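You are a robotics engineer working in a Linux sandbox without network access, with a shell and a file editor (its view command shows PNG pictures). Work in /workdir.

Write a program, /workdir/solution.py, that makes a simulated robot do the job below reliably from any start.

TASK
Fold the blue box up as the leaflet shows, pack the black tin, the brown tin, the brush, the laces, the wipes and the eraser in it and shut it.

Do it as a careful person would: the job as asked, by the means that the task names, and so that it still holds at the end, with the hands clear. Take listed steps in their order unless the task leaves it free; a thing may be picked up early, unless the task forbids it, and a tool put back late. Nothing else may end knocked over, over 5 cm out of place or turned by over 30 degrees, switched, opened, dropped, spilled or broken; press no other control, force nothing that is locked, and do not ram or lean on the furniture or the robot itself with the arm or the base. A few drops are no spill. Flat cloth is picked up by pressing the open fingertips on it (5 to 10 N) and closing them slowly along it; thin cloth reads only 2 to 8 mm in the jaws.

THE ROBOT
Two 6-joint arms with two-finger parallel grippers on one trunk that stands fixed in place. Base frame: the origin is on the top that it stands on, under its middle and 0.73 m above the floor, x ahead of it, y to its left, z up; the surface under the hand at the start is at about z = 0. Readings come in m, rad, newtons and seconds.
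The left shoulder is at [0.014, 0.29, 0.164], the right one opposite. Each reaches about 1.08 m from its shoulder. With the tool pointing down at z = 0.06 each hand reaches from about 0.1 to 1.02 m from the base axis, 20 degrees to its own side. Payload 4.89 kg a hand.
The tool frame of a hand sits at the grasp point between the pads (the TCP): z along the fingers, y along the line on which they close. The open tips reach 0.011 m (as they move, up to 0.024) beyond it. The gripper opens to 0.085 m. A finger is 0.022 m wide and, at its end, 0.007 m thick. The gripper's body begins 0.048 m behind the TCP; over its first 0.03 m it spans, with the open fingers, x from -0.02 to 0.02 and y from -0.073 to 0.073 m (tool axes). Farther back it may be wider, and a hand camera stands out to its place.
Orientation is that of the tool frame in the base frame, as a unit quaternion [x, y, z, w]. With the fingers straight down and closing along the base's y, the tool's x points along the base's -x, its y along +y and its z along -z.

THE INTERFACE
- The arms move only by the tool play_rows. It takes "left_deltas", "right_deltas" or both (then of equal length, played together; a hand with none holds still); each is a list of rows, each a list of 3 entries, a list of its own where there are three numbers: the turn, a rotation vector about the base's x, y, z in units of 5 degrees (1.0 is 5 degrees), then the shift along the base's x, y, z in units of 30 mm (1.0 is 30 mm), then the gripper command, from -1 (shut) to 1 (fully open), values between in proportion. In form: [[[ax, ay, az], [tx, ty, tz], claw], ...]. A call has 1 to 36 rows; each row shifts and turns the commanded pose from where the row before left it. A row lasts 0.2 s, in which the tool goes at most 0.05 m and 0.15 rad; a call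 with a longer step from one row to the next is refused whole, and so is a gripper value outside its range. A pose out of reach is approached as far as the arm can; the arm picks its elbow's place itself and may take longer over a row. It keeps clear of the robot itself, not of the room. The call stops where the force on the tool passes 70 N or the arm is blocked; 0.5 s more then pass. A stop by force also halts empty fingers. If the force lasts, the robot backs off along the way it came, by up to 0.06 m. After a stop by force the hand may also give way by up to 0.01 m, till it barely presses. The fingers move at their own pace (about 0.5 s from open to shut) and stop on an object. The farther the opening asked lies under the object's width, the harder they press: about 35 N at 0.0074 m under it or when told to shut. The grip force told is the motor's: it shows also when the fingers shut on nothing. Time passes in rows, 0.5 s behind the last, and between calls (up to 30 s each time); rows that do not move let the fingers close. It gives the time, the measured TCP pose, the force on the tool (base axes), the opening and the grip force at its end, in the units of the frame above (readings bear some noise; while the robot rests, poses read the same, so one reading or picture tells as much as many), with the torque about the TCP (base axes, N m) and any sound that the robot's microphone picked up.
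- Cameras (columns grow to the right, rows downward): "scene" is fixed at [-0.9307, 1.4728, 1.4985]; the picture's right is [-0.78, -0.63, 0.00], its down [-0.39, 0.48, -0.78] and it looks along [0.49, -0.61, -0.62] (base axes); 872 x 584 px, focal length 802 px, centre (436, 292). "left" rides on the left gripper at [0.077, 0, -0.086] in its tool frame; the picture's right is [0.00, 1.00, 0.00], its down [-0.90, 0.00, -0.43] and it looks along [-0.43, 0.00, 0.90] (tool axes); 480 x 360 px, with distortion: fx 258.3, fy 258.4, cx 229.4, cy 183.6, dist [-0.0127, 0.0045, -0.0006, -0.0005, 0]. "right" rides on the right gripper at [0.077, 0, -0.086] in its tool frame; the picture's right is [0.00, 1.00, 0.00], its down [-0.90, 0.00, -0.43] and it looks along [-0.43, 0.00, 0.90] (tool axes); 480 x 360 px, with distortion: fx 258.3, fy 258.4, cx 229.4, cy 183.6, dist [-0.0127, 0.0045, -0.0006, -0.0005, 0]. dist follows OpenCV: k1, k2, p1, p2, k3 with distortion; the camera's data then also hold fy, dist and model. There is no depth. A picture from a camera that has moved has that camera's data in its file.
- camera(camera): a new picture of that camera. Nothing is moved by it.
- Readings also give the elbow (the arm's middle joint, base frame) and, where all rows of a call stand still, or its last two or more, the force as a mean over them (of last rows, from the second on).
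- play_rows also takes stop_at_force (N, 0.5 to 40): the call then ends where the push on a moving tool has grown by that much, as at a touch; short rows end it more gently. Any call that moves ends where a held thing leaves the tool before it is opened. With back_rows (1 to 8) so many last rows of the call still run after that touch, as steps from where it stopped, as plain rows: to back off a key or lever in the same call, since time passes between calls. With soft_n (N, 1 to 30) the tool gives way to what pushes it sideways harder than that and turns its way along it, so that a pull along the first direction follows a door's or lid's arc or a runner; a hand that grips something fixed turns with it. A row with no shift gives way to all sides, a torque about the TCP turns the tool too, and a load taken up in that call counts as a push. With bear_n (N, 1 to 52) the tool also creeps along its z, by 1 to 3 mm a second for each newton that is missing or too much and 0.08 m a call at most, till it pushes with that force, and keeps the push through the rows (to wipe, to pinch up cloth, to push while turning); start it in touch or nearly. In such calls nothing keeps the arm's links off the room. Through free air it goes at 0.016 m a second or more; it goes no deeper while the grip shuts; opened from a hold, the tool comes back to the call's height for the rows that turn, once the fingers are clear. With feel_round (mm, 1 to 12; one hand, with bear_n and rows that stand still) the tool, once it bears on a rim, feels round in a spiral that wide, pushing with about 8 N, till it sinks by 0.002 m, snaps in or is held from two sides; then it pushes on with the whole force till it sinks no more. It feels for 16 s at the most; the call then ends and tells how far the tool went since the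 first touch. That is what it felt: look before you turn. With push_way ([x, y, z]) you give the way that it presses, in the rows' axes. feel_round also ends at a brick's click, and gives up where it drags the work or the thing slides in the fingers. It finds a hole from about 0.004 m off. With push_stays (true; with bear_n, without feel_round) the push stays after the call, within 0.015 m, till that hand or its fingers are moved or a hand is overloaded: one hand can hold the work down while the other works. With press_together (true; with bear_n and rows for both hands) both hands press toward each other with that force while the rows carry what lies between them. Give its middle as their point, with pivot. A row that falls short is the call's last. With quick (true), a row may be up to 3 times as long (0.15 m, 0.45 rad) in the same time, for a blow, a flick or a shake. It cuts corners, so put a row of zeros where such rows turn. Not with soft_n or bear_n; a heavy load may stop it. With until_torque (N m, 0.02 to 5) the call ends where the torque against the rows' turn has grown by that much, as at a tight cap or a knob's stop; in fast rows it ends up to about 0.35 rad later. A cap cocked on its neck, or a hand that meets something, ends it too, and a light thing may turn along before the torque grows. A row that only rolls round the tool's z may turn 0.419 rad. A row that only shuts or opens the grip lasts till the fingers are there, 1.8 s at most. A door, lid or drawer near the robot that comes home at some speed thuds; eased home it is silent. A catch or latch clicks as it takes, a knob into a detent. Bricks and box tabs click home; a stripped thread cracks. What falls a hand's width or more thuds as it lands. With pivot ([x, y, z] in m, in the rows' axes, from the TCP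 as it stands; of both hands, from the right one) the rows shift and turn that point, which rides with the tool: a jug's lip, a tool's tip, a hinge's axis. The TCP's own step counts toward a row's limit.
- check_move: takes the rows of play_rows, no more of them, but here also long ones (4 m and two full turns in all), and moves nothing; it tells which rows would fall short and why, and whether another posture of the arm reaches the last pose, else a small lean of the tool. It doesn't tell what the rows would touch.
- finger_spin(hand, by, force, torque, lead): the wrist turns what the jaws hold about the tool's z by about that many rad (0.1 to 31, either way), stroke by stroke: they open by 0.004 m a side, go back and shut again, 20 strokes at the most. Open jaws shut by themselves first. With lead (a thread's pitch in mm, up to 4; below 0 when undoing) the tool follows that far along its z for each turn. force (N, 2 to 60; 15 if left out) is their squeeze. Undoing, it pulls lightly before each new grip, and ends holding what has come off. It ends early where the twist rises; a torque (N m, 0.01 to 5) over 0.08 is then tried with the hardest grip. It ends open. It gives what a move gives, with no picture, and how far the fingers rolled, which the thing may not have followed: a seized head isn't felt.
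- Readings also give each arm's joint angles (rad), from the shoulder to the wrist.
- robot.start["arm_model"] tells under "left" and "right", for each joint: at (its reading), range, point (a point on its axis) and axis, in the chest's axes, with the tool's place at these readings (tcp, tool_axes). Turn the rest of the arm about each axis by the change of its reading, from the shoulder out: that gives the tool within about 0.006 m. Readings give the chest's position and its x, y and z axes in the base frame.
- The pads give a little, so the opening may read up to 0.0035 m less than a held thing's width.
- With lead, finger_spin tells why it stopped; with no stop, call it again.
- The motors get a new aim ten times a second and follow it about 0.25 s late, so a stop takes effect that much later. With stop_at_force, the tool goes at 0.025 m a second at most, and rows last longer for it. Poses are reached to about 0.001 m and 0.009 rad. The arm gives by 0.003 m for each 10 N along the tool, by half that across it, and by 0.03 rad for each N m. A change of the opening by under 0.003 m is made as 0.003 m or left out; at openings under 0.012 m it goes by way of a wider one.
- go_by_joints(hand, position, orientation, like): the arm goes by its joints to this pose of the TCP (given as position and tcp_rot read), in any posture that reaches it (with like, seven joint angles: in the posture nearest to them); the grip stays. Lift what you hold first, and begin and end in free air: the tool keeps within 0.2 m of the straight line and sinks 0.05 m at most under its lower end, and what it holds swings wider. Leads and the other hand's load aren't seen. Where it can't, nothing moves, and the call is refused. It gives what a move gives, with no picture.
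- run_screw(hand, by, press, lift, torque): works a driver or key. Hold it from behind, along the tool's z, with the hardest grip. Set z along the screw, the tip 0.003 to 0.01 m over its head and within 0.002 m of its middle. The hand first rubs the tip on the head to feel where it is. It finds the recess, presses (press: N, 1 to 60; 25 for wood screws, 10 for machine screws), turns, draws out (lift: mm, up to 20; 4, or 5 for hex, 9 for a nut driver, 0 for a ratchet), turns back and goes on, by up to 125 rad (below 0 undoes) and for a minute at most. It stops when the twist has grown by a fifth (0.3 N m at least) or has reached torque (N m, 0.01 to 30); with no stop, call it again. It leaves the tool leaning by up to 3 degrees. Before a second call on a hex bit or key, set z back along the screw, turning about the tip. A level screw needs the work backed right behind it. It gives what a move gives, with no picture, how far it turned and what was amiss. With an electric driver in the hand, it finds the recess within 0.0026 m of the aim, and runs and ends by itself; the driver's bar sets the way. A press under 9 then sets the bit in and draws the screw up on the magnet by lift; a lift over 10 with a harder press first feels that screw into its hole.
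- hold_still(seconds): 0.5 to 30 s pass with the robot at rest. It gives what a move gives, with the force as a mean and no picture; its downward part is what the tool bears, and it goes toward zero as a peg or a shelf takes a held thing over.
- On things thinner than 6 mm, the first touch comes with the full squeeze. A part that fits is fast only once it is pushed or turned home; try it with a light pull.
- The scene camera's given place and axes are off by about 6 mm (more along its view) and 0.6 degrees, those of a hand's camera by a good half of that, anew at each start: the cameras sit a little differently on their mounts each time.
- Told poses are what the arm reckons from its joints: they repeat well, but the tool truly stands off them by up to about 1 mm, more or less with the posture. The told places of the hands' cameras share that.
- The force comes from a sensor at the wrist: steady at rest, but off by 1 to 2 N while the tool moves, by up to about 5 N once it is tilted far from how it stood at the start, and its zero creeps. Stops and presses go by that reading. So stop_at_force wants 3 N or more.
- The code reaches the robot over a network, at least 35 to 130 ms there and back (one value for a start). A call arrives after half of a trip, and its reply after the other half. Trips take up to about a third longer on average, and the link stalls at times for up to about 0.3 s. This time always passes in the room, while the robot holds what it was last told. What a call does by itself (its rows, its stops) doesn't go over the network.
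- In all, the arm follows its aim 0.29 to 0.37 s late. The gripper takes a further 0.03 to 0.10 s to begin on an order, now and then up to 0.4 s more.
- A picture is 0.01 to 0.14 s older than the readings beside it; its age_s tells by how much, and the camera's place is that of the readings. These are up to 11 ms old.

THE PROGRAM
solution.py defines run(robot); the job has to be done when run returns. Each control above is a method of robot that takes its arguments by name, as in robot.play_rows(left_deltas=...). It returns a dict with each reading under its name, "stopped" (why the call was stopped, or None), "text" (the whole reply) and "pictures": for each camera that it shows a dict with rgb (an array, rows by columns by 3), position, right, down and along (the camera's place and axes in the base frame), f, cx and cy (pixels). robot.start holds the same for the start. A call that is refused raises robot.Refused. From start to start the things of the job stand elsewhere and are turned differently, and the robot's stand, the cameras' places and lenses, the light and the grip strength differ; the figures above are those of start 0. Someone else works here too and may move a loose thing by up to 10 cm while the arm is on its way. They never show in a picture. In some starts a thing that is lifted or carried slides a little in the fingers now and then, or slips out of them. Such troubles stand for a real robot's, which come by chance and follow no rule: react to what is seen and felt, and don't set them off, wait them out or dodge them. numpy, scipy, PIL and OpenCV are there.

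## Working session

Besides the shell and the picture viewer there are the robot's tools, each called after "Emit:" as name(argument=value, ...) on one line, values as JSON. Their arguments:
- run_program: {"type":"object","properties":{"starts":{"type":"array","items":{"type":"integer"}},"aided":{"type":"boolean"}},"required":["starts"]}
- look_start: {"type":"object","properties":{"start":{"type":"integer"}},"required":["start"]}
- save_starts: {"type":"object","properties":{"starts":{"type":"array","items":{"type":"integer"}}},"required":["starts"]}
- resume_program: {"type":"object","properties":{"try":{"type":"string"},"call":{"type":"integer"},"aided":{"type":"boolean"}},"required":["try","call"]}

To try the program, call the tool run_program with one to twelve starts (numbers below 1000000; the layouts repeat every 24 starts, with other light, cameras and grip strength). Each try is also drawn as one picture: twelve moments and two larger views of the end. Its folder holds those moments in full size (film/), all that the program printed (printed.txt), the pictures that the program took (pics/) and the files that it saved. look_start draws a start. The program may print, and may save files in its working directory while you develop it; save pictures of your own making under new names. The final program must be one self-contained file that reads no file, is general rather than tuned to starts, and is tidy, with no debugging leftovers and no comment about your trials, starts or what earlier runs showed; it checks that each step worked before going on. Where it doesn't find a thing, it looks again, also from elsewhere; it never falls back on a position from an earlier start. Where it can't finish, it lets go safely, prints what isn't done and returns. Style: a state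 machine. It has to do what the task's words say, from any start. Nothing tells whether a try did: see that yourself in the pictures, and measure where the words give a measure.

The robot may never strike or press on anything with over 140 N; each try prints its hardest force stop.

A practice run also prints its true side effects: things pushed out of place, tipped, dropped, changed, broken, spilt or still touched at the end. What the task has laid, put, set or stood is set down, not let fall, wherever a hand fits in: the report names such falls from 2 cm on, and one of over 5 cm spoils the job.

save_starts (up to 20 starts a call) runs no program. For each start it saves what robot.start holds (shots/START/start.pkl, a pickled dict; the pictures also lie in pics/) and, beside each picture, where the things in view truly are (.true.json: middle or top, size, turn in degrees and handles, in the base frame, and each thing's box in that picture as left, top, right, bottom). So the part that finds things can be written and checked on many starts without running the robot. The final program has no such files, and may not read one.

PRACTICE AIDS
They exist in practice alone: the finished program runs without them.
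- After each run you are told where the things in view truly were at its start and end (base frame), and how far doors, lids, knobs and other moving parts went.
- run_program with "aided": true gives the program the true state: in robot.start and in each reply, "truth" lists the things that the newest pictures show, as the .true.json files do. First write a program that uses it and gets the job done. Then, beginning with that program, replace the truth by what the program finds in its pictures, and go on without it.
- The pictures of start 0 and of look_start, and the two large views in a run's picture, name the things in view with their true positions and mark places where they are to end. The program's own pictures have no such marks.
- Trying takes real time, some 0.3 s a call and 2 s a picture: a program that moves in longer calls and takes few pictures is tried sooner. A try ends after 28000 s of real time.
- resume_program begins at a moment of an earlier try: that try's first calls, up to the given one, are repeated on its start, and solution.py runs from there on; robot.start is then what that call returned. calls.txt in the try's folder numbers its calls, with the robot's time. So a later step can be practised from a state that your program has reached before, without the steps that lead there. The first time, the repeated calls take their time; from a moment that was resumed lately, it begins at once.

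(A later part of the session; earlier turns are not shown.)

```bash
cd /workdir && cat src/d_plans.py
```

```text
# ---------------------------------------------------------------------------------------------
# The hands' work on the box. Each piece is a procedure that runs on the robot or as a rehearsal.
# Creases spring back, so they are bent well beyond their angle and kept there for a while.

ABOVE = 0.1
SET_TIME = 8.0


class Rehearsal:
    """Stands in for the robot, and notes the poses that a piece of work goes through."""

    def __init__(self):
        self.aim, self.moments, self.sounds = {}, [], ""

    def go(self, step=None, rest=None, guard=None, **ways):
        ways = {hand: [way] if isinstance(way, Pose) else list(way) for hand, way in ways.items()}
        count = max(map(len, ways.values()))
        for leg in {0, count // 2, count - 1} if count > 3 else range(count):
            self.aim = {**self.aim, **{hand: way[min(leg, len(way) - 1)] for hand, way in ways.items()}}
            self.moments.append(self.aim)
        self.aim = {**self.aim, **{hand: way[-1] for hand, way in ways.items()}}

    approach = go

    def grip(self, hand, width):
        self.go(**{hand: self.aim[hand].opened(width)})

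    def measured(self, hand):
        return self.aim[hand]

    def opening(self, hand):
        return self.aim[hand].width

    def force(self, hand):
        return np.zeros(3)

    def ignore(self, *_):
        pass

    sync = wait = require = ignore


def rehearse(work, box):
    rehearsal = Rehearsal()
    work(rehearsal, box)
    return rehearsal.moments


def facing(hand, box, degrees):
    """A hand's yaw, given against the box, within the range of its last joint."""
    middle = 45 if hand == "B" else -45
    return box.yaw + middle + wrap(degrees - middle)


def lift_off(rig, hand):
    rig.go(**{hand: rig.aim[hand].at_height(ABOVE)})


def hold_down(rig, hand, pose):
    """Press the card onto the table with both fingertips."""
    rig.go(**{hand: pose.at_height(0.015)})
    rig.sync(hand)
    rig.go(**{hand: pose.at_height(-0.009)}, step=0.006, rest=1)
    rig.require(rig.force(hand)[2] > 10, "the card is not held down")


def pinch(rig, hand, pose, thickness=CARD):
    """Come down over a wall and shut the fingers on it."""
    rig.go(**{hand: pose.backed(0.04)})
    rig.sync(hand)
    rig.go(**{hand: pose}, step=0.015)
    rig.grip(hand, 0.0)
    rig.require(thickness - 0.002 < rig.opening(hand) < thickness + 0.003, "the card is not in the fingers")


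def let_go(rig, hand, width):
    rig.grip(hand, width)
    back = rig.aim[hand].backed(0.04)
    rig.go(**{hand: [back, back.at_height(max(ABOVE, back.point[2]))]})


def pusher(hand, box, hinge, outward):
    """Poses of the shut fingers, by their face toward a hinge: out from it, height and lean."""
    yaw = facing(hand, box, hinge.yaw - box.yaw + 180 * outward)
    return lambda out, height, lean=0.0: Pose(hinge.at(out, 0.0, height), yaw, hinge.way(0) * lean, 0.0,
                                              (-FINGER_HALF if outward else FINGER_HALF, 0.0))


@dataclass(frozen=True)
class Crease:
    """How to bend a flat panel: its length, how hard (m) and how far its edge is prised up, and
    at what radius and to what angle it is then pushed."""
    panel: str
    length: float
    squeeze: float
    prised: int
    radius: float
    top: float


def prise(rig, hand, at, crease):
    """Press on the edge of a flat panel and take it up along its arc, till a finger fits under it."""
    start, radius = crease.length + 0.006, crease.length - crease.squeeze
    rig.go(**{hand: at(start, 0.008, -3)})
    rig.sync(hand)
    rig.go(**{hand: at(start, -0.002, -3)}, step=0.005, rest=1)
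    table = rig.measured(hand).point[2]
    rig.require(table < 0.0022, "the finger stands on the card")
    rig.go(**{hand: [at(start, table + 0.0002, -3), at(radius, table + 0.0002, -3)]}, step=0.003)
    way = [arc(radius, angle) for angle in range(5, crease.prised + 1, 5)]
    rig.go(**{hand: [at(out, up + table - 0.001, -3) for out, up in way]}, step=0.01)
    rig.wait(2.0)
    rig.go(**{hand: [at(start, way[-1][1] + 0.004, -3), at(start, 0.004, -3)]}, step=0.01)


def fold_panel(rig, box, crease, hand, along, outward, depth, aside, twist, lean):
    """One hand holds the card down while the other turns a flat panel up and over."""
    panel, holder = PANELS[crease.panel], other(hand)
    hinge = box.frame(*panel.hinge, panel.out)
    at = pusher(hand, box, hinge.frame(0.0, along), outward)
    hold = Pose(hinge.at(-depth, aside, ABOVE), facing(holder, box, panel.out + twist), hinge.way(180) * lean, 0.06)
    rig.approach(**{holder: hold, hand: at(crease.length + 0.006, ABOVE, -3)})
    hold_down(rig, holder, hold)
    prise(rig, hand, at, crease)
    edge = [arc(crease.length, angle) for angle in range(20, 81, 10)]
    rig.go(**{hand: [at(out + CARD / 2, max(0.004, up - 0.014)) for out, up in edge]}, step=0.01)
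    way = [at(crease.radius * c + CARD / 2 * s, crease.radius * s + CARD / 2 * (1 - c))
           for c, s in (arc(1.0, angle) for angle in np.linspace(90, crease.top, 7))]
    rig.go(**{hand: way}, step=0.01)
    rig.wait(SET_TIME)
    clear = crease.length * (0.5 if crease.top > 120 else 0.9)
    rig.go(**{hand: way[::-1] + [at(clear, crease.length - 0.012), at(clear, ABOVE)]}, step=0.02)
    lift_off(rig, holder)


def panel_folds(crease, alongs, depths):
    return [partial(fold_panel, crease=crease, hand=hand, along=along, outward=outward, depth=depth, aside=along + off,
                    twist=twist, lean=lean)
            for twist, lean in ((0, 10), (180, 10), (0, -6)) for off in (0.0, 0.03, -0.03) for depth in depths
            for along in alongs for outward in (True, False) for hand in "AB"]


def side_folds(panel):
    return panel_folds(Crease(panel, 0.053, 0.006, 40, 0.0395, 138), (0.0, 0.03, -0.03, 0.055, -0.055, 0.068, -0.068),
                       (0.157, 0.19, 0.23, 0.13))


def wing_folds(panel, along):
    return panel_folds(Crease(panel, 0.045, 0.006, 40, 0.033, 160), (0.0, along), (0.142, 0.17))


def inner_wall_folds():
    return panel_folds(Crease("wall top", 0.0577, 0.0047, 50, 0.041, 106), (0.0, 0.025, -0.025, 0.088),
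                       (0.185, 0.155, 0.13, 0.11))


def flap_folds():
    return panel_folds(Crease("flap", 0.045, 0.006, 40, 0.033, 104), (-0.03, -0.055, 0.0), (0.128, 0.15))


def side_pinch(hand, box, sx, y, lean=0.0, flip=0):
    """The open hand over a side wall."""
    return Pose(box.at(sx * (FLOOR_X + 0.004), y, 0.03), facing(hand, box, (90 if hand == "B" else -90) + flip),
                box.way(0) * 8 * sx + box.way(90) * lean, 0.04)


def front_pinch(hand, box, x, flip=0):
    """The open hand over the finished front wall."""
    return Pose(box.at(x, -0.083, 0.035), facing(hand, box, flip), width=0.03)


def inner_pinch(hand, box, x, flip=0):
    """The open hand over the inner wall, while the front wall still lies flat."""
    return Pose(box.at(x, -0.146, 0.029), facing(hand, box, flip), width=0.075)


def fold_ear(rig, box, sx, sy, lean, away):
    """One hand keeps the side wall upright while the other turns its ear in."""
    hand = "A" if sy > 0 else "B"
    holder = other(hand)

    def at(angle, gap=0.0):
        c, s = arc(1.0, angle)
        off = CARD / 2 + gap + 0.013 * abs(c) + FINGER_HALF * abs(s)
        return Pose(box.at(sx * (0.111 - 0.036 * s + off * c), sy * (0.0835 + 0.036 * c + off * s), 0.028),
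                    box.yaw - 90 * sy, box.way(90) * sy * lean * max(0.0, angle - 60) / 90)

    hold = side_pinch(holder, box, sx, -sy * 0.055, -sy * away)
    rig.approach(**{holder: hold.backed(0.07), hand: at(0, 0.012).at_height(ABOVE)})
    pinch(rig, holder, hold)
    rig.go(**{hand: at(0, 0.012)})
    rig.sync(hand)
    rig.go(**{hand: [at(a) for a in np.linspace(0, 152, 12)]}, step=0.012)
    rig.wait(SET_TIME)
    rig.go(**{hand: [at(a) for a in np.linspace(152, 75, 5)] + [at(75).at_height(ABOVE)]}, step=0.02)
    let_go(rig, holder, hold.width)


def ear_folds(sx, sy):
    return [partial(fold_ear, sx=sx, sy=sy, lean=lean, away=away) for lean, away in ((12, 0), (0, 12), (12, 12), (20, 6))]


def floor_hold(box, x, lean):
    return Pose(box.at(x, 0.048, ABOVE), box.yaw - 90, box.way(90) * lean, 0.03)


def raise_front_wall(rig, box, x, lean):
    """Take the inner wall and lead it along the front wall's arc."""
    def at(angle, z, width=0.0):
        out, up = arc(0.0595, angle)
        return Pose(box.at(x, -FLOOR_Y - out, z + up), box.yaw, width=width)

    hold = floor_hold(box, x, lean)
    rig.approach(A=hold, B=at(0, ABOVE, 0.075))
    hold_down(rig, "A", hold)
    pinch(rig, "B", at(0, 0.029, 0.075))
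    rig.go(B=[at(a, 0.017) for a in range(10, 91, 10)], step=0.01)
    rig.wait(SET_TIME)
    rig.grip("B", 0.075)
    rig.go(B=rig.aim["B"].at_height(0.14))
    lift_off(rig, "A")


def lock_front_wall(rig, box, x, lean):
    """Roll the inner wall over the ears, squeeze it to the front wall and press its tabs home."""
    def inner(y, z):
        return Pose(box.at(-0.02, y, z), box.yaw, width=0.03, offset=(0.0, 0.015))

    def outer(width, y, z):
        return Pose(box.at(-0.02, y, z), box.yaw, width=width, offset=(0.0, -width / 2))

    def press(z):
        return Pose(box.at(0.075, -0.083, z), box.yaw - 180, box.way(0) * 20)

    hold = floor_hold(box, x, lean)
    rig.approach(A=hold, B=inner(-0.165, 0.14))
    hold_down(rig, "A", hold)
    rig.go(B=inner(-0.165, 0.085))
    rig.sync("B")
    rig.go(B=[inner(-0.1, 0.088), inner(-0.075, 0.088), inner(-0.064, 0.078), inner(-0.061, 0.066)], step=0.008)
    rig.go(B=inner(-0.061, 0.032), step=0.004, rest=2)
    for width in (0.026, 0.022, 0.018, 0.014, 0.01):
        rig.go(B=outer(width, max(-0.0895, -0.083 - width / 2), 0.017 + width / 2), step=0.004, rest=3)
    rig.go(B=outer(0.0, -0.083, 0.022), step=0.004, rest=3)
    rig.require(0.0075 < rig.opening("B") < 0.012, "the inner wall is not against the front wall")
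    rig.go(B=outer(0.0, -0.083, 0.02).opened(0.009), rest=2)
    lift_off(rig, "A")
    rig.go(A=[Pose(box.at(0.1, 0.06, ABOVE), box.yaw - 180), press(ABOVE), press(0.066)])
    rig.sync("A")
    rig.go(A=press(0.043), step=0.002, rest=4)
    lift_off(rig, "A")
    let_go(rig, "B", 0.03)


def front_works(work):
    return [partial(work, x=x, lean=lean) for x in (0.0, 0.025, -0.025) for lean in (14, 22)]


def shut_lid(rig, box, tilt):
    """Raise the back wall by the flap, push the lid over, tuck the flap in and press the lid down."""
    def flap(angle, width=0.0):
        lean = min(angle, 40)
        return Pose(box.at(0.0, FLOOR_Y + arc(0.2175, angle)[0] - arc(0.025, lean)[1],
                           CARD / 2 + arc(0.2175, angle)[1] + arc(0.025, lean)[0]), box.yaw, box.way(-90) * lean, width)

    def behind(y, z):
        return Pose(box.at(0.0, y, z), box.yaw, box.way(0) * tilt, offset=(0.0, -0.013))

    def on_lid(angle, along, width=0.0):
        c, s = arc(1.0, angle)
        return Pose(box.at(0.0, FLOOR_Y - along * s + 0.002 * c, 0.0545 + along * c + 0.002 * s), box.yaw,
                    box.way(90) * np.interp(angle, [0, 10, 70], [0, 20, 33]), width,
                    (0.0, -width / 2 - np.interp(angle, [0, 20, 55], [0.013, 0.009, 0.0])))

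    def tucker(y, z):
        return Pose(box.at(0.0, y, z), box.yaw + 90, box.way(-90) * 6 + box.way(0) * tilt, 0.0, (-FINGER_HALF, 0.0))

    hold = front_pinch("B", box, 0.04)
    rig.approach(B=hold.at_height(ABOVE), A=flap(0, 0.07).at_height(ABOVE))
    pinch(rig, "B", hold, 3 * CARD)
    pinch(rig, "A", flap(0, 0.07))
    rig.go(A=[flap(a) for a in range(5, 76, 5)], step=0.02)
    rig.wait(3.0)
    rig.go(A=[flap(a) for a in range(70, 44, -5)], step=0.02)
    rig.grip("A", 0.07)
    rig.go(A=[rig.aim["A"].backed(0.04), behind(0.24, 0.22), behind(0.325, 0.18), behind(0.325, 0.075)])
    rig.go(A=[behind(FLOOR_Y + arc(0.2165, a)[0] + 0.002, arc(0.2165, a)[1] - 0.014) for a in range(25, 91, 5)], step=0.02)
    rig.go(A=[on_lid(a, 0.148) for a in range(5, 31, 5)], step=0.02)
    rig.grip("B", hold.width)
    rig.go(B=[hold.at_height(0.07), tucker(-0.125, 0.085)])
    rig.go(A=[on_lid(a, 0.148) for a in range(35, 71, 5)], step=0.02)
    rig.go(A=[on_lid(71, 0.148 - width / 2, width) for width in (0.015, 0.03, 0.045, 0.06, 0.075)]
           + [on_lid(73, 0.068, 0.075)], step=0.01, rest=1)
    rig.go(B=[tucker(-0.105, 0.07), tucker(-0.09, 0.066), tucker(-0.078, 0.061), tucker(-0.073, 0.06)], step=0.005, rest=2)
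    rig.go(A=rig.aim["A"].shifted(-0.014 * UP), B=tucker(-0.078, 0.06), step=0.002, rest=2)
    rig.go(B=[tucker(-0.1, 0.07), tucker(-0.11, 0.11)], step=0.01)
    rig.go(B=[tucker(-0.044, 0.11), tucker(-0.044, 0.085)])
    rig.go(B=tucker(-0.044, 0.056), step=0.004, rest=2)
    rig.wait(5.0)
    rig.go(A=rig.aim["A"].backed(0.08), B=tucker(-0.044, 0.13))


def drag_box(rig, box, goal, hand, hold, thickness):
    """Take the box by a wall and slide it to a place."""
    start = hold(hand, box)
    rig.approach(**{hand: start.backed(0.07)})
    pinch(rig, hand, start, thickness)
    rig.go(**{hand: [hold(hand, box.toward(goal, part)).opened(0.0) for part in np.linspace(0.125, 1, 8)]},
           step=0.015, rest=1)
    let_go(rig, hand, start.width)


def drags(carton, goal):
    """The ways to slide the box, by the walls that stand."""
    holds = []
    if carton.angle("wall top") > 60:
        holds += [(partial(front_pinch, x=x), 3 * CARD) for x in (0.0, 0.04, -0.04)]
    for sx, side in ((1, "far side"), (-1, "near side")):
        if carton.angle(side) > 60:
            holds += [(partial(side_pinch, sx=sx, y=y), CARD) for y in (0.0, 0.045, -0.045)]
    if carton.angle("inner wall") > 35 and carton.angle("front wall") < 15:
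        holds += [(partial(inner_pinch, x=x), CARD) for x in (0.0, 0.04, 0.085, -0.04)]
    return [partial(drag_box, goal=goal, hand=hand, hold=partial(hold, flip=flip), thickness=thickness)
            for hold, thickness in holds for flip in (0, 180) for hand in "BA"]


HOVER = 0.075


@dataclass(frozen=True)
class Grasp:
    """A way to hold an item: turned against it, leaning about the closing axis and canted across it."""
    kind: Kind
    hand: str
    twist: float
    lean: float = 0.0
    cant: float = 0.0
    play: float = 0.024

    @property
    def span(self):
        return self.kind.width if self.kind.round or self.twist % 180 == 0 else self.kind.length

    def pose(self, place, rise=0.0):
        """The hand, shut on the item."""
        ahead, aside = arc(1.0, self.lean)
        z = max(self.kind.height - 0.004 - 0.008 * ahead, 0.003 + FINGER_HALF * abs(aside)) + rise
        way = place.way(self.twist)
        lean = way * self.lean + place.way(self.twist + 90) * self.cant
        return unwound(self.hand, Pose(place.at(0, 0, z) - 0.008 * aside * way, place.yaw + self.twist, lean, self.span))

    def around(self, place):
        """The hand, open round the item."""
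        return self.pose(place).opened(min(OPEN, self.span + self.play))

    def gap(self, room, place, floor=-1.0):
        pose = self.around(place)
        poses = [pose, pose.backed(0.035), pose.backed(HOVER), pose.shifted(UP * 0.045)]
        return room.least_gap([{self.hand: p} for p in poses], floor)

    def slots(self, box):
        """The item's places in the box that it can be set into from this grasp."""
        kind = self.kind
        if self.cant or not kind.round and (self.twist % 180 != 0) != kind.by_ends:
            return []
        return [box.frame(kind.slot.x, kind.slot.y, kind.slot.yaw + flip - self.twist * kind.round) for flip in (0, 180)]

    def setting(self, place, rise):
        """The hand's poses for setting the item down and leaving it."""
        pose = self.pose(place, rise).opened(self.span + 0.006)
        return [pose, pose.backed(0.03), pose.backed(HOVER)]


def grasps(kind):
    """All ways to hold an item, the plainest first."""
    twists = range(0, 360, 30) if kind.round else (0, 180, 90, 270) if kind.length < 0.07 else (0, 180)
    leans = [0] + [sign * lean for lean in (12, 24, 34, 42, 50, 56) for sign in (1, -1)]
    return ([Grasp(kind, "B", twist, lean, 0, play) for lean in leans for play in (0.024, 0.014) for twist in twists]
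            + [Grasp(kind, "A", twist, lean, cant, 0.016) for cant in (0, 10, -10) for lean in leans[:5] for twist in twists])


def try_slot(rig, box, grasp, flip):
    rig.go(B=grasp.setting(grasp.slots(box)[flip], CARD))


def packings(kind):
    return [partial(try_slot, grasp=Grasp(kind, "B", 90 * kind.by_ends), flip=flip) for flip in (0, 1)]


# ---------------------------------------------------------------------------------------------
# The order of the work, and where on the table each step is done.

ENOUGH, LEAST = 0.01, 0.003


@dataclass(frozen=True)
class Step:
    """A piece of work: its variants, a good place for the box, and the angles that it leaves."""
    variants: list
    place: Place
    angles: dict = field(default_factory=dict)


MIDDLE, WINGS, FRONT = Place(0.2, 0.015, 8.0), Place(0.2, -0.06, 15.0), Place(0.22, -0.09, 0.0)
STEPS = {
    "far side": Step(side_folds("far side"), Place(0.14, 0.13, 5.0), {"far side": 79}),
    "near side": Step(side_folds("near side"), Place(0.2, 0.135, 10.0), {"near side": 79}),
    "far back ear": Step(ear_folds(1, 1), MIDDLE, {"far back ear": 87}),
    "far front ear": Step(ear_folds(1, -1), MIDDLE, {"far front ear": 87}),
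    "near back ear": Step(ear_folds(-1, 1), MIDDLE, {"near back ear": 87}),
    "near front ear": Step(ear_folds(-1, -1), MIDDLE, {"near front ear": 87}),
    "inner wall": Step(inner_wall_folds(), MIDDLE, {"wall top": 5, "inner wall": 54}),
    "front wall": Step(front_works(raise_front_wall), MIDDLE, {"front wall": 50, "wall top": 5, "inner wall": 21}),
    "tabs": Step(front_works(lock_front_wall), MIDDLE,
                 {"front wall": 90, "wall top": 80, "inner wall": 100, "far side": 89, "near side": 89}),
    "far wing": Step(wing_folds("far wing", -0.025), WINGS, {"far wing": 91}),
    "near wing": Step(wing_folds("near wing", 0.025), WINGS, {"near wing": 91}),
    "flap": Step(flap_folds(), FRONT, {"flap": 58}),
    **{name: Step(packings(kind), FRONT) for name, kind in KINDS.items()},
    "lid": Step([partial(shut_lid, tilt=tilt) for tilt in (0, 6, 12)], FRONT, {"back wall": 88, "lid": 92, "flap": 88}),
}


def choose(room, variants, box):
    """The variant of a piece of work that has room at the box's place, and its clearance."""
    return best_of(variants, lambda work, floor: room.least_gap(rehearse(work, box), floor), ENOUGH)


def steps_gap(room, carton, names, floor=-1.0):
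    """The clearance for some steps, all done where the box lies."""
    least = 1.0
    for name in names:
        angles = STEPS[name].angles
        for part in (0.25, 1.0):
            rim = carton.bent({panel: (1 - part) * carton.angle(panel) + part * angles[panel] for panel in angles}).rim()
            rim = rim[rim[:, 2] > 0.012]
            least = min([least, *room.distance(rim), *robot_distance(rim)])
        if least > floor:
            least = min(least, choose(room, STEPS[name].variants, carton.place)[1])
        if least <= floor:
            break
        carton = carton.bent(angles)
    return least


def slide_gap(room, carton, goal):
    """The clearance for sliding the box to a place; it may stay as close to things as it starts."""
    gaps = [room.carton_gap(carton.moved(carton.place.toward(goal, part))) for part in np.linspace(0, 1, 6)]
    return min(min(gaps) + max(0.0, ENOUGH - gaps[0]), gaps[-1], choose(room, drags(carton, goal), carton.place)[1])


def itinerary(leaflet, carton, names):
    """For each step in its order, the box as it is to lie before that step."""
    room, names, course = Room(leaflet), list(names), {}
    if not drags(carton, carton.place):
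        first, _ = best_of([name for name in ("far side", "inner wall") if name in names],
                           lambda name, floor: steps_gap(room, carton, [name], floor), ENOUGH)
        names.sort(key=lambda name: name != first)
    shifts = sorted(itertools.product((0, 0.01, -0.01, 0.02, -0.02, 0.035), (0, 0.015, -0.015, 0.03, -0.03), (0, 4, -4)),
                    key=lambda shift: Place(*shift).apart(Place(0, 0, 0)))
    for index, name in enumerate(names):
        near = STEPS[name].place
        group = [later for later in names[index:] if STEPS[later].place == near]
        if drags(carton, near) and (not course or names[index - 1] not in STEPS or STEPS[names[index - 1]].place != near
                                    or index == 1 or steps_gap(room, carton, [name], LEAST) <= LEAST):
            def gap_of(place, floor):
                gap = steps_gap(room, carton.moved(place), group, floor)
                return gap if gap <= floor or place == carton.place else min(gap, slide_gap(room, carton, place))

            places = [carton.place] + [Place(near.x + x, near.y + y, near.yaw + yaw) for x, y, yaw in shifts]
            place, gap = best_of(places, gap_of, ENOUGH)
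            if DEBUG is not None: DEBUG.append((name, place, gap))
            carton = carton.moved(place)
        course[name] = carton
        carton = carton.bent(STEPS[name].angles)
    return course
```

```bash
cd /workdir && cat src/e_sight.py
```

```text
# ---------------------------------------------------------------------------------------------
# Sight, with the two hand cameras.

LEAST_SHOWN = {"red": 0.45, "green": 0.45, "white": 0.55, "metal": 0.25, "wood": 0.38}
COLOURS = list(LEAST_SHOWN)
DEBUG = None


def robot_balls(aim, hand):
    """Balls that cover what a hand's camera can see of the robot."""
    pose = aim[hand]
    half = pose.width / 2
    finger = [(s * (half + 0.006), h, 0.0135) for s in (-1, 1) for h in (0.001, 0.01, 0.02, 0.032, 0.044)]
    finger += [(s * (a * half + b), h, r) for s in (-1, 1) for a, b, h, r in (
        (0.9, 0.018, 0.052, 0.018), (0.7, 0.032, 0.064, 0.019), (0.5, 0.043, 0.075, 0.02), (0.3, 0.052, 0.087, 0.022),
        (0.3, 0.016, 0.07, 0.02))]
    own = [(*(pose.tcp + pose.axes @ (0, y, pose.lever[2] - h)), r) for y, h, r in finger]
    fixed = [(ARM_BASE[0], s * ARM_BASE[1], z, r) for s in (-1, 1)
             for z, r in ((0.0, 0.079), (0.04, 0.075), (0.1, 0.07), (0.16, 0.07))]
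    fixed += [(0, 0, 0.02, 0.056), (0, 0, 0.06, 0.04)] + [(x, 0, 0.1, 0.036) for x in np.arange(-0.11, 0.06, 0.027)]
    fixed += [(0, 0, z, 0.021) for z in np.arange(0.12, 0.5, 0.025)]
    arms = [arm_balls(h, aim[h])[0] + (0, 0, 0, 0.017) for h in "AB"]
    return np.concatenate([own, fixed, hand_balls(aim[other(hand)]), arms[0][:16], arms[1][:16],
                           arms["AB".index(other(hand))][16:]])


class View:
    """A picture, and the place that it was taken from.

    mount is the camera's error on its mount: a shift (m) and a turn (degrees) in its own axes.
    """

    def __init__(self, picture, mirror, hand, mount, balls):
        self.hand, self.mount = hand, mount
        self.rgb = cv2.GaussianBlur(np.asarray(picture["rgb"], np.float32), (0, 0), 0.6)
        self.position = mirror @ picture["position"]
        self.axes = mirror @ np.array([picture["right"], picture["down"], picture["along"]]).T
        self.focal = np.array([picture["f"], picture.get("fy", picture["f"])])
        self.centre = np.array([picture["cx"], picture["cy"]])
        self.dist = picture.get("dist", np.zeros(5))
        self.clear = self.unhidden(balls)

    def unhidden(self, balls):
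        rows, columns = self.rgb.shape[:2]
        pixels = np.stack(np.meshgrid(np.arange(1, columns, 3), np.arange(1, rows, 3)), axis=-1)
        rays = np.concatenate([(pixels - self.centre) / self.focal, np.ones((*pixels.shape[:2], 1))], axis=-1)
        rays /= np.linalg.norm(rays, axis=-1, keepdims=True)
        centres = (balls[:, :3] - self.position) @ self.axes
        tangents = np.sqrt(np.maximum((centres ** 2).sum(axis=1) - balls[:, 3] ** 2, 1e-9))
        clear = (rays @ centres.T < tangents).all(axis=-1).astype(np.float32)
        clear = cv2.resize(clear, (columns, rows), interpolation=cv2.INTER_NEAREST)
        return cv2.erode(clear, np.ones((5, 5)), borderValue=0)

    def project(self, points):
        """Pixels of points; those behind the camera come to lie far outside the picture."""
        local = ((points - self.position) @ self.axes - self.mount[:3]) @ rotation(self.mount[3:])
        depth = np.maximum(local[..., 2], 1e-3)
        x, y = local[..., 0] / depth, local[..., 1] / depth
        k1, k2, p1, p2, k3 = self.dist
        r2 = np.minimum(x * x + y * y, 1.6)
        gain = 1 + r2 * (k1 + r2 * (k2 + r2 * k3))
        near = r2 < 1.6
        u = x * gain + near * (2 * p1 * x * y + p2 * (r2 + 2 * x * x))
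        v = y * gain + near * (2 * p2 * x * y + p1 * (r2 + 2 * y * y))
        return np.clip(np.stack([u, v], axis=-1) * self.focal + self.centre, -2e4, 2e4)

    def cast(self, points, z=0.0):
        """Where points seem to lie on a level plane."""
        rays = points - self.position
        return self.position + rays * ((z - self.position[2]) / np.minimum(rays[..., 2:], -0.02))

    @cached_property
    def colours(self):
        """For each colour that matters, how much each pixel has it, from 0 to 1."""
        red, green, blue = cv2.split(self.rgb)
        warm, purple = contrast(red, blue), contrast(red, green) + contrast(blue, green)
        found = {"blue": ramp(-warm, 0.08, 0.2) * ramp(contrast(blue, green), 0.03, 0.09),
                 "red": ramp(purple, 0.05, 0.13) * ramp(warm, 0.05, 0.12), "green": ramp(-purple, 0.16, 0.24)}
        plain = (1 - found["blue"]) * (1 - found["red"]) * (1 - found["green"])
        found["white"] = plain * ramp(-warm, -0.19, -0.13) * ramp(green, 90, 140)
        found["wood"] = plain * ramp(warm, 0.06, 0.16) * ramp(green, 50, 80)
        found["metal"] = plain
        return found

    @cached_property
    def slopes(self):
        return edge_tensor(self.rgb)


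def contrast(a, b):
    return (a - b) / (a + b + 12)


def edge_tensor(rgb):
    """How fast the colour changes at each pixel: the squares along columns and rows, and their product."""
    tone = np.sqrt(rgb + 10)
    du, dv = (cv2.Sobel(tone, -1, *way, scale=1 / 8) for way in ((1, 0), (0, 1)))
    return np.stack([(du * du).sum(axis=-1), (dv * dv).sum(axis=-1), (du * dv).sum(axis=-1)], axis=-1)


def ramp(value, low, high):
    return np.clip((value - low) / (high - low), 0, 1).astype(np.float32)


def sample(image, pixels):
    """An image's values at pixels (any shape with a last axis of two); 0 outside."""
    grid = np.asarray(pixels, np.float32)
    values = cv2.remap(image, grid if grid.ndim == 3 else grid[:, None], None, cv2.INTER_LINEAR)
    return values if grid.ndim == 3 else values[:, 0]


class Grid:
    """Square cells over a part of the table: x down the rows, y along the columns."""

    def __init__(self, low, high, cell):
        self.low, self.cell = np.array(low), cell
        self.xy = np.stack(np.meshgrid(*(np.arange(a, b, cell) for a, b in zip(low, high)), indexing="ij"), axis=-1)

    def points(self, z):
        return np.concatenate([self.xy, np.full((*self.xy.shape[:2], 1), z)], axis=-1)

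    def stamp(self, polygons, radius):
        """A square image, of a radius in m, of polygons given about its middle."""
        half = math.ceil(radius / self.cell)
        image = np.zeros((2 * half + 1, 2 * half + 1), np.uint8)
        for polygon in polygons:
            cv2.fillPoly(image, [np.int32(np.round((np.array(polygon)[:, 1::-1] / self.cell + half) * 16))], 1, shift=4)
        return image.astype(np.float32)

    def peak(self, score):
        index = np.unravel_index(np.argmax(score), score.shape)
        return float(score[index]), self.xy[index]


def match(image, stamp):
    return cv2.filter2D(image, -1, stamp, borderType=cv2.BORDER_CONSTANT)


def find_carton(views, carton, turns, reach):
    """Roughly where the box lies, within a reach of the given one and turned by one of the turns."""
    middle = np.array([carton.place.x, carton.place.y])
    grid = Grid(middle - reach - 0.42, middle + reach + 0.42, 0.006)
    signs = []
    for view in views:
        pixels = view.project(grid.points(CARD))
        signs.append((2 * sample(view.colours["blue"], pixels) - 1) * sample(view.clear, pixels))
    within = np.abs(grid.xy - middle).max(axis=-1) <= reach
    best = (-np.inf, None)
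    for by in turns:
        turned = carton.moved(replace(carton.place, yaw=carton.place.yaw + by))
        score = 0.0
        for view, sign in zip(views, signs):
            shape = grid.stamp([view.cast(turned.corners(name), CARD)[:, :2] - middle for name in PANELS], 0.42)
            score = score + match(sign, 2 * shape - cv2.dilate(shape, np.ones((9, 9))))
        value, (x, y) = grid.peak(np.where(within, score, -np.inf))
        best = max(best, (value, Place(x, y, turned.place.yaw)), key=lambda pair: pair[0])
    return carton.moved(best[1])


def silhouette(view, carton):
    """An image of the card's faces as a camera should see them, and each panel's face height."""
    image = np.zeros(view.clear.shape, np.uint8)
    faces = {}
    for name, (axes, origin) in carton.frames.items():
        faces[name] = CARD if (view.position - origin) @ axes[:, 2] > 0 else 0.0
        for z in {faces[name], CARD / 2}:
            cv2.fillPoly(image, [np.int32(np.round(view.project(carton.corners(name, z)) * 16))], 1, shift=4)
    return image.astype(np.float32), faces


def outline_marks(name, spacing=0.005):
    """Points along a panel's outline in its flat coordinates, and the outward normals there."""
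    outline = np.array(PANELS[name].outline)
    following = np.roll(outline, -1, axis=0)
    sense = np.sign((outline[:, 0] * following[:, 1] - outline[:, 1] * following[:, 0]).sum())
    marks = []
    for a, b in zip(outline, following):
        length = np.linalg.norm(b - a)
        if length > 0.012:
            normal = sense * np.array([b[1] - a[1], a[0] - b[0]]) / length
            marks += [(*(a + (b - a) * t / length), *normal)
                      for t in np.linspace(0.004, length - 0.004, round(length / spacing))]
    return np.array(marks)


MARKS = {name: outline_marks(name) for name in PANELS}


def mark_pixels(view, carton, faces, shift=(0.0, 0.0)):
    """Pixels of all outline marks, shifted along their normals and their tangents."""
    points = []
    for name, marks in MARKS.items():
        axes, origin = carton.frames[name]
        flat = marks[:, :2] + shift[0] * marks[:, 2:] + shift[1] * marks[:, :1:-1] * (-1, 1)
        points.append(np.c_[flat, np.full(len(flat), faces[name])] @ axes.T + origin)
    return view.project(np.concatenate(points))


def card_edges(view, carton, search):
    """Where the card's edge is seen, within search pixels of the marks on its silhouette.

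    Gives the panels' faces, and for the marks: which were looked for, which were found, the edge's
    pixels and its normals.
    """
    image, faces = silhouette(view, carton)
    pixels = mark_pixels(view, carton, faces)
    tangents = mark_pixels(view, carton, faces, (0.0, 0.001)) - pixels
    normals = tangents[:, ::-1] * (1, -1) / (np.linalg.norm(tangents, axis=1, keepdims=True) + 1e-9)
    normals *= np.sign(((mark_pixels(view, carton, faces, (0.001, 0.0)) - pixels) * normals).sum(axis=1))[:, None]
    offsets = np.arange(-search - 3, search + 3.1, 0.5)
    lines = pixels[:, None] + offsets[:, None] * normals[:, None]
    model = sample(image, lines)
    sought = ((sample(view.clear, lines).min(axis=1) > 0.5) & (model[:, (offsets > 2.4) & (offsets < 6)].max(axis=1) < 0.5)
              & (model[:, (offsets < -0.9) & (offsets > -4)].min(axis=1) > 0.5))
    tint, blue = sample(view.rgb[..., 2] - view.rgb[..., 0], lines), sample(view.colours["blue"], lines)
    fall = tint[:, 4:-8] - tint[:, 8:-4]
    edge = (blue[:, 2:-10] > 0.6) & (blue[:, 10:-2] < 0.3)
    at = np.clip(np.argmax(fall * edge / (1 + np.abs(offsets[6:-6]) / (2 * search)), axis=1), 1, fall.shape[1] - 2)
    every = np.arange(len(at))
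    before, top, after = fall[every, at - 1], fall[every, at], fall[every, at + 1]
    fine = np.clip(0.5 * (before - after) / np.minimum(before - 2 * top + after, -1e-3), -1, 1)
    found = sought & edge[every, at] & (top > 12)
    return faces, sought, found, pixels + (offsets[6 + at] + 0.5 * fine)[:, None] * normals, normals


def fit_carton(views, carton, loose=(), calibrate=False):
    """Fit the box's place, the loose panels' angles and, if asked, the cameras' mounts to the views.

    Gives the box and the share of its outline that is seen where it should be.
    """
    mounts = list({view.hand: view.mount for view in views}.values()) if calibrate else []
    start = np.r_[carton.place.x, carton.place.y, carton.place.yaw, [carton.angle(name) for name in loose],
                  *mounts]
    spread = np.r_[0.03, 0.03, 10.0, [3.0] * len(loose), ([0.003] * 3 + [0.35] * 3) * len(mounts)]

    def apply(values):
        for mount, part in zip(mounts, values[3 + len(loose):].reshape(-1, 6)):
            mount[:] = part
        return carton.moved(Place(*values[:3])).bent(dict(zip(loose, values[3:])))

    values = start.copy()
    for search in (12, 8, 5, 3, 3):
        edges = [card_edges(view, apply(values), search) for view in views]

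        def misses(trial):
            model = apply(trial)
            return np.concatenate([((mark_pixels(view, model, faces) - seen) * normals).sum(axis=1)[found]
                                   for view, (faces, _, found, seen, normals) in zip(views, edges)])

        miss = misses(values)
        slopes = np.array([(misses(values + 0.01 * row) - miss) / 0.01 for row in np.diag(spread)]).T
        step = np.zeros(len(values))
        for scale in np.geomspace(search, max(0.5, search / 6), 5):
            weights = 0.5 / (1 + ((miss + slopes @ step) / scale) ** 2) ** 2
            step = -np.linalg.solve(slopes.T * weights @ slopes + np.eye(len(values)),
                                    slopes.T * weights @ miss + (values - start) / spread)
        values = values + step * spread
    fitting = (np.abs(misses(values)) < 1.5).sum()
    return apply(values), fitting / max(40, sum(sought.sum() for _, sought, *_ in edges))


def item_outline(kind):
    """Points round an item (a tin: on its label's ring) in its own frame, and the outward normals there."""
    if kind.round:
        normals = np.array([heading(a) for a in range(0, 360, 6)])
        return normals * 0.022, normals
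    points, normals = [], []
    for side in range(4):
        out, along = (kind.width, kind.length) if side % 2 else (kind.length, kind.width)
        for t in np.linspace(0.003 - along / 2, along / 2 - 0.003, round(along / 0.003)):
            points.append(turn(90 * side) @ (out / 2, t, 0.0))
            normals.append(heading(90 * side))
    return np.array(points), np.array(normals)


class TopView:
    """The views blended on the plane of the items' tops: edges by direction, and colours."""

    def __init__(self, views, grid):
        self.grid = grid
        seen, edges, colours = 0.0, 0.0, {}
        for view in views:
            pixels = view.project(grid.points(0.02))
            clear = cv2.erode(sample(view.clear, pixels), np.ones((3, 3)))
            yy, xx, xy = cv2.split(edge_tensor(cv2.GaussianBlur(sample(view.rgb, pixels), (0, 0), 0.7)))
            edges = edges + np.array([xx - yy, 2 * xy]) * clear / (xx + yy + 0.12)
            seen = seen + clear
            for name, image in view.colours.items():
                colours[name] = colours.get(name, 0.0) + sample(image, pixels) * clear
        self.edges = np.float32(edges / np.maximum(seen + 0.3, 1.3) * 1.3)
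        self.colours = {name: image / np.maximum(seen, 0.5) for name, image in colours.items()}

    def guesses(self, kind, allowed, count=3):
        """The likeliest places of an item among the allowed cells."""
        grid, (points, normals) = self.grid, item_outline(kind)
        radius = kind.length / 2 + 0.008
        turns = [0] if kind.round else range(-90, 90, 6)
        scores = []
        for yaw in turns:
            outline, ways = points @ turn(yaw).T, normals @ turn(yaw).T
            inside = grid.stamp([0.85 * outline], radius)
            stamps = np.zeros((2, *inside.shape), np.float32)
            rows, columns = np.round(outline[:, :2].T / grid.cell).astype(int) + len(inside) // 2
            np.add.at(stamps, (0, rows, columns), ways[:, 0] ** 2 - ways[:, 1] ** 2)
            np.add.at(stamps, (1, rows, columns), 2 * ways[:, 0] * ways[:, 1])
            edge = sum(map(match, self.edges, stamps)) / len(points)
            scores.append(edge * match(self.colours[kind.colour], inside / inside.sum()))
        score, places = np.max(scores, axis=0) * allowed, []
        for _ in range(count):
            index = np.unravel_index(np.argmax(score), score.shape)
            places.append(Place(*grid.xy[index], turns[np.argmax([s[index] for s in scores])]))
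            score = score * (np.linalg.norm(grid.xy - grid.xy[index], axis=-1) > 0.008)
        return places


def item_edges(view, kind, places):
    """How clearly the marks of an item's outline show at each place (rows of x, y, yaw), and which are in view."""
    points, normals = item_outline(kind)
    turns = np.array([turn(yaw) for yaw in places[:, 2]])
    points = np.einsum("pij,mj->pmi", turns, points) + (places * (1, 1, 0) + UP * kind.height)[:, None]
    normals = np.einsum("pij,mj->pmi", turns, normals)
    seen = sample(view.clear, view.project(points)) > 0.5
    if kind.round:
        ring, inner, outer = (np.sqrt(sample(view.rgb, view.project(points + by * normals)).mean(axis=-1) + 10)
                              for by in (0.0, -0.0025, 0.0025))
        return seen * np.maximum(ring - (inner + outer) / 2, 0), seen

    def across(marks):
        pixels = view.project(marks)
        u, v = np.moveaxis(view.project(marks + 0.001 * np.cross(UP, normals)) - pixels, -1, 0)
        uu, vv, uv = np.moveaxis(sample(view.slopes, pixels), -1, 0)
        return np.sqrt(np.abs(v * v * uu + u * u * vv - 2 * u * v * uv) / (u * u + v * v + 1e-9))

    facing = ((view.position - points) * normals).sum(axis=-1) > 0
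    return seen * (across(points) + 0.5 * facing * across(points * (1, 1, 0))), seen


def fit_item(views, kind, place):
    """Fit an item's place to the views. Gives the place, and how well its outline shows there, from 0 to 1."""
    best = np.array([place.x, place.y, place.yaw])
    spins = [0] if kind.round else [0, -1, 1]
    pattern = np.array(list(itertools.product((0, -1, 1, -2, 2), (0, -1, 1, -2, 2), spins)), float)
    for size in (0.0015, 0.0007, 0.0004):
        places = best + pattern * (size, size, size * 1500)
        strength, seen = np.array([item_edges(view, kind, places) for view in views]).swapaxes(0, 1)
        index = np.argmax((strength / (strength + 1.5)).sum(axis=(0, 2)))
        best = places[index]
    shown = (strength / (strength + 0.3)).sum(axis=0)[index] / np.maximum(seen.sum(axis=0)[index], 1)
    return Place(*best), float(np.sort(shown)[:len(shown) // 2].mean())


def find_items(views, room, names, low, high):
    """The places of those named items that are seen between two corners, clear of the room's other things."""
    grid = Grid(np.subtract(low, 0.05), np.add(high, 0.05), 0.0025)
    top = TopView(views, grid)
    within = ((grid.xy > low) & (grid.xy < high)).all(axis=-1)
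    others = {name: place for name, place in room.items.items() if name not in names}
    found = {}
    for name in sorted(names, key=lambda name: COLOURS.index(KINDS[name].colour)):
        kind = KINDS[name]
        free = Room(room.leaflet, None, {**others, **found}).distance(grid.points(0.01).reshape(-1, 3)) > 0.01
        fits = []
        for guess in top.guesses(kind, within & free.reshape(within.shape)):
            place, shown = fit_item(views, kind, guess)
            inside = place.at(0, 0) + 0.7 * item_outline(kind)[0] @ turn(place.yaw).T
            colour = sample(top.colours[kind.colour], (inside[:, 1::-1] - grid.low[::-1]) / grid.cell).mean()
            fits.append((shown * min(1.0, colour / 0.75), place))
        score, place = max(fits, key=lambda fit: fit[0])
        if DEBUG is not None: DEBUG.append((name, score))
        if score > LEAST_SHOWN[kind.colour]:
            found[name] = place
    return found


def find_leaflet(views):
    """The leaflet's place, by the white line of its foot; None where there is none."""
    grid = Grid((-0.35, -0.45), (0.7, 0.7), 0.003)
    paper, seen = 0.0, 0.0
    for view in views:
        pixels = view.project(grid.points(0.0))
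        paper = paper + sample(view.colours["white"] * view.clear, pixels)
        seen = seen + sample(view.clear, pixels)
    paper = (2 * paper - seen) / np.maximum(seen, 1.0)
    best = (0.3, None)
    for yaw in itertools.chain(range(-30, 31), range(150, 211)):
        def strip(near, half):
            return grid.stamp([np.array([(near, -half, 0), (0.008, -half, 0), (0.008, half, 0), (near, half, 0)])
                               @ turn(yaw).T], 0.25)
        foot, about = strip(0.0015, LEAFLET_HALF), strip(-0.008, LEAFLET_HALF + 0.025)
        behind = (grid.xy[..., 0] < 0.1) == (yaw > 90)
        value, (x, y) = grid.peak(match(paper, (2 * foot - about) / about.sum()) * behind)
        best = max(best, (value, Place(x, y, yaw)), key=lambda pair: pair[0])
    if DEBUG is not None: DEBUG.append(('leaflet', best[0]))
    return best[1]
```

```bash
cd /workdir && cat dev/dbg.py dev/s2.py dev/data.py dev/fake.py dev/build.py dev/mont.py; cat /tmp/t3.py; cat /tmp/t4.py
```

```text
# ---------------------------------------------------------------- dev helpers
import pickle
np.set_printoptions(precision=4,suppress=True,linewidth=200)
SHORT={'front wall':'FW','back wall':'BW','wall top':'WT','inner wall':'IW','lid':'LID','lid flap':'FLAP','left lid wing':'LW','right lid wing':'RW'}
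def things(rig,reply=None):
    t=(reply or rig.reply).get('truth') or []
    rig.T=getattr(rig,'T',{})
    t=[x for x in t if x['name']!='leaflet' or abs(x['centre'][1])<.6]
    for x in t: rig.T[x['name']]=x
    return {x['name']:x for x in t}
def snap(rig,*cams,save=None):
    T={}
    for c in cams or ('scene',):
        c=rig.side.get(c,c); r=rig.robot.camera(camera=c); T.update(things(rig,r))
        if save: pickle.dump((dict(r['pictures'][c]),r.get('truth')),open(save+'_'+c+'.pkl','wb'))
    return T
def angs(T):
    b=T.get('blue box')
    return ('box %s %s %s '%(b['centre'],b['yaw'],b['tilt']) if b else '')+' '.join('%s:%g'%(SHORT.get(n[9:],''.join(k[0] for k in n[9:].split()).upper()),t['now']) for n,t in sorted(T.items()) if 'now' in t and n.startswith('blue') and abs(t['now'])>0.5)
def see(rig,*cams): print('   ',angs(snap(rig,*cams)))
def truebox(rig):
    b=rig.T['blue box']; m=rig.mirror[1,1]
    return Place(b['centre'][0],b['centre'][1]*m,wrap(b['yaw'] if m>0 else 180-b['yaw']))
def show(rig,box,tag,hands='AB'):
    snd=[l for l in rig.reply['text'].split('\n') if 'sound' in l or 'click' in l or 'hear' in l or 'short' in l]
    print(tag,*['%s %s F%s w%.4f'%(h,np.round(box.local(rig.measured(h).point)*1000,1),np.round(turn(-box.yaw)@rig.force(h),1),rig.opening(h)) for h in hands],snd or '','|',angs(things(rig)))

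TN={}
def trueitems(rig):
    m=rig.mirror[1,1]; out={}
    for n in KINDS:
        t=rig.T.get(TN.get(n,n))
        if t: out[n]=Place(t['centre'][0],t['centre'][1]*m,0.0 if 'tin' in n else wrap(t['yaw']*m,180))
    return out
def trueleaflet(rig):
    t=rig.T.get('leaflet'); m=rig.mirror[1,1]
    if not t: return None
    p=Place(t['centre'][0],t['centre'][1]*m,wrap((t['yaw']+90)*m)); q=p.at(-0.0965,0)
    return Place(q[0],q[1],p.yaw)
def why(room,moments):
    best=(9,)
    for i,poses in enumerate(moments):
        bodies=[]
        for hand,pose in poses.items():
            f=hand_balls(pose); arm,reach=arm_balls(hand,pose); bodies.append(np.concatenate([f,arm]))
            balls=np.concatenate([f,arm[3:]]); up=f[f[:,3]>.01]
            a=robot_distance(balls[:,:3])-balls[:,3]; b=room.distance(balls[:,:3])-balls[:,3]
            for n,g in (('reach',reach),('robot%d'%a.argmin(),a.min()),('room%d'%b.argmin(),b.min()),('table',(up[:,2]-up[:,3]).min()),('own arm',ball_gap(f,arm[:8]))):
                best=min(best,(round(float(g),4),hand,n,i,len(moments)))
        if len(bodies)==2:
            a,b=bodies; d=np.linalg.norm(a[:,None,:3]-b[None,:,:3],axis=2)-a[:,None,3]-b[None,:,3]-.008
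            best=min(best,(round(float(d.min()),4),'AB',str(tuple(int(k) for k in np.unravel_index(d.argmin(),d.shape))),i,len(moments)))
    return best
VIEWS=[('A',(.13,.2),-90,.40,10),('B',(.2,-.15),90,.42,10),('A',(.27,.17),-180,.44,5),('B',(.25,-.38),90,.46,20),('A',None,0,0,0),('B',(.15,.1),0,.42,25),('B',(.2,.05),180,.40,0)]
def run(robot):
    cell=Cell(robot); rig=cell.rig; out=[]
    def shoot(h,tag):
        r=robot.camera(camera=rig.side[h]); q=rig.reply
        out.append(dict(tag=tag,hand=h,side=rig.side[h],pic=dict(r['pictures'][rig.side[h]]),truth=r.get('truth'),pos=q[rig.side[h]+'_position'],rot=q[rig.side[h]+'_tcp_rot'],width=q[rig.side[h]+'_grip_width'])); things(rig,r)
    things(rig)
    rig.go(**{h:rig.aim[h].at_height(0.38) for h in 'AB'})
    rig.go(A=sighting('A',(.22,.2),0,.52,22),B=sighting('B',(.22,-.2),0,.52,22),rest=1)
    for h in 'AB': shoot(h,'first')
    rig.set_sides(rig.T['blue box']['centre'][1]<0); rig.aim={h:p.opened(0) for h,p in rig.aim.items()}
    try:
        cell.room=Room(trueleaflet(rig),Carton(truebox(rig)),{})
        for h,t,yaw,z,tilt in VIEWS:
            if t is None: cell.travel(h,Pose((.33,.42,.32),-45)); continue
            cell.travel(h,sighting(h,t,yaw,z,tilt)); shoot(h,'survey')
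        cell.room=Room(trueleaflet(rig),Carton(truebox(rig)),trueitems(rig))
        for n,p in cell.room.items.items():
            g,gap=best_of(grasps(KINDS[n]),lambda g,f:g.gap(cell.room.without(n),p,f),0.008)
            if gap<0.006: print(n,p,g.twist,g.lean,'gap',gap); continue
            cell.travel('B',g.pose(p).backed(HOVER)); shoot('B',n)
        if LEAF and cell.room.leaflet:
            l=cell.room.leaflet; p=Pose(l.at(0.05,-0.1,0.12),90)
            cell.travel('B',p)
            try: rig.go(B=p.at_height(0.04),guard=4)
            except Trouble as e: print(e)
            print(rig.measured('B').point,l.local(rig.measured('B').point),rig.force('B')); rig.go(B=p)
    except Trouble as e: print('TROUBLE',e,rig.aim)
    pickle.dump((out,rig.T),open('survey.pkl','wb'))
LEAF=0
import glob,pickle,numpy as np
def survey(s):
    f=[f for f in glob.glob('/workdir/runs/05[234]_start%d/survey.pkl'%s)][0]
    return pickle.load(open(f,'rb'))
class R:
    def __init__(s,T):
        s.T=T; s.mirror=np.diag([1,-1. if T['blue box']['centre'][1]<0 else 1,1])
def views(S,s,mounts=None):
    """rebuild the survey's views (poses of the other hand are tracked roughly)"""
    from scipy.spatial.transform import Rotation
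    out,T=survey(s); r=R(T); m=r.mirror
    mounts=mounts or {h:np.zeros(6) for h in 'AB'}
    def pose(o,hand):
        ax=m@Rotation.from_quat(o['rot']).as_matrix()@m; back=-ax[:,2]; lv=np.hypot(*back[:2])
        lean=np.array([back[0],back[1],0])*np.degrees(np.arctan2(lv,back[2]))/max(lv,1e-9)
        fl=S.Pose((0,0,0),0,lean).axes.T@ax
        p=S.Pose((0,0,0),-np.degrees(np.arctan2(fl[1,0],fl[0,0])),lean,min(.085,o['width']))
        return p.but(point=m@o['pos']+ax@p.lever)
    hand=lambda o:'A' if (o['side']=='left')==(m[1,1]>0) else 'B'
    aim={hand(o):pose(o,hand(o)) for o in out[:2]}; vs=[]
    for i,o in enumerate(out):
        h=hand(o); aim[h]=pose(o,h)
        if i==6: aim['A']=S.Pose((.33,.42,.32),-45)
        v=S.View(o['pic'],m,h,mounts[h],S.robot_balls(aim,h)); v.tag={'first tin':'black tin','second tin':'brown tin'}.get(o['tag'],o['tag']); vs.append(v)
    return vs,r,mounts
import numpy as np
from scipy.spatial.transform import Rotation as R
class Fake:
    """kinematic stand-in"""
    class Refused(Exception): pass
    def __init__(s,T):
        s.T=T; s.p={'left':np.array([.5,.15,.3]),'right':np.array([.49,-.27,.3])}; s.r={k:R.from_quat([0,1,0,0]) for k in s.p}; s.w={k:.085 for k in s.p}; s.yaw={k:0. for k in s.p}; s.n=0; s.calls=0
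        s.start=s.rep()
    def rep(s):
        d=dict(stopped=None,text='',truth=s.T,heard='')
        for k in s.p:
            d.update({k+'_position':s.p[k].copy(),k+'_tcp_rot':s.r[k].as_quat(),k+'_grip_width':s.w[k],k+'_contact_force':np.zeros(3),k+'_joint angles':[0,0,0,0,0,0,s.yaw[k]*(1 if k=='left' else -1)]})
        return d
    def play_rows(s,left_deltas=None,right_deltas=None,**kw):
        s.calls+=1; s.n+=len(left_deltas or right_deltas)
        for k,rows in(('left',left_deltas),('right',right_deltas)):
            for a,t,c in rows or []:
                assert np.linalg.norm(a)*5<=8.594 and np.linalg.norm(t)*.03<=.05,(a,t)
                s.p[k]=s.p[k]+np.array(t)*.03; s.r[k]=R.from_rotvec(np.array(a)*5,degrees=True)*s.r[k]; s.w[k]=(c+1)/2*.085; s.yaw[k]+=np.radians(a[2]*5)*(-1 if k=='left' else 1)*(-1 if k=='left' else 1)*(1)
        return s.rep()
    def check_move(s,**k): return dict(text='every row is in reach')
    def hold_still(s,seconds): return s.rep()
    def camera(s,camera): return dict(pictures={camera:{}},truth=s.T)
import glob,sys,types
def load(*extra):
    src=''.join(open(f).read() for f in sorted(glob.glob('/workdir/src/*.py')))+''.join(open('/workdir/dev/'+e).read() for e in extra)
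    open('/tmp/built.py','w').write(src)
    m=types.ModuleType('sol'); sys.modules['sol']=m; exec(compile(src,'/tmp/built.py','exec'),m.__dict__); return m
if __name__=='__main__':
    load(*sys.argv[1:]); open('/workdir/solution.py','w').write(open('/tmp/built.py').read())
import sys,glob,cv2,numpy as np
# usage: mont.py run [pattern] [cols] [scale] [first:last]
run=glob.glob('/workdir/runs/%s*'%sys.argv[1])[0]
pat=sys.argv[2] if len(sys.argv)>2 else '*'
cols=int(sys.argv[3]) if len(sys.argv)>3 else 3
sc=float(sys.argv[4]) if len(sys.argv)>4 else 1
fs=[f for f in sorted(glob.glob(run+'/pics/%s.png'%pat),key=lambda f:int(f.split('/')[-1].split('_')[0])) if '/000_' not in f]
if len(sys.argv)>5: fs=eval('fs[%s]'%sys.argv[5])
W,H=int(480*sc),int(360*sc); ims=[]
for f in fs:
    im=cv2.imread(f)
    if im.shape[1]>480: im=im[:,47:-47]
    im=cv2.resize(im,(W,H),interpolation=cv2.INTER_AREA if im.shape[1]>W else cv2.INTER_CUBIC); cv2.putText(im,f.split('/')[-1][:-4],(4,16),0,0.55,(0,0,255),2); ims.append(im)
while len(ims)%cols: ims.append(np.zeros((H,W,3),'u1'))
cv2.imwrite('/tmp/a.jpg',np.vstack([np.hstack(ims[i:i+cols]) for i in range(0,len(ims),cols)]),[1,90])
import sys,time; sys.path.insert(0,'/workdir/dev')
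import build,data,numpy as np
S=build.load('dbg.py')
for s in eval(sys.argv[1]):
    r=data.R(data.survey(s)[1]); l=S.trueleaflet(r); c=S.Carton(S.truebox(r)); t=time.time(); S.DEBUG=[]
    co=S.itinerary(l,c,S.STEPS); f=list(co)[0]
    print(s,f,'%d'%(S.steps_gap(S.Room(l),c,[f])*1e3),*['| %s %.0f,%.0f,%.0f g%d'%(n,p.x*1e3,p.y*1e3,p.yaw,g*1e3) for n,p,g in S.DEBUG],'%.0fs'%(time.time()-t),flush=True)
import sys,time; sys.path.insert(0,'/workdir/dev')
import build,data,numpy as np
S=build.load('dbg.py')
def rep(s,pl,names):
    r=data.R(data.survey(s)[1]); room=S.Room(S.trueleaflet(r)); box=S.Place(*pl) if pl else S.truebox(r); c=S.Carton(box)
    if pl:
        for n in S.STEPS:
            if n==names[0]: break
            c=c.bent(S.STEPS[n].angles)
    print(s,pl,'carton %d'%(room.carton_gap(c)*1e3))
    for n in names:
        w,g=S.choose(room,S.STEPS[n].variants,box)
        if S.steps_gap(room,c,[n])<.012: print('    ',n,'all %d'%(S.steps_gap(room,c,[n])*1e3),S.why(room,S.rehearse(w,box)),list(w.keywords.values())[-6:])
        c=c.bent(S.STEPS[n].angles)
G=list(S.STEPS)[2:9]
rep(19,None,['far side']); rep(19,None,['inner wall']); rep(6,None,['far side']); rep(6,None,['inner wall'])
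for pl in ((.2,0,0),(.22,0,0),(.205,0,8),(.21,-.01,12),(.2,.02,10)): rep(6,pl,G)
```

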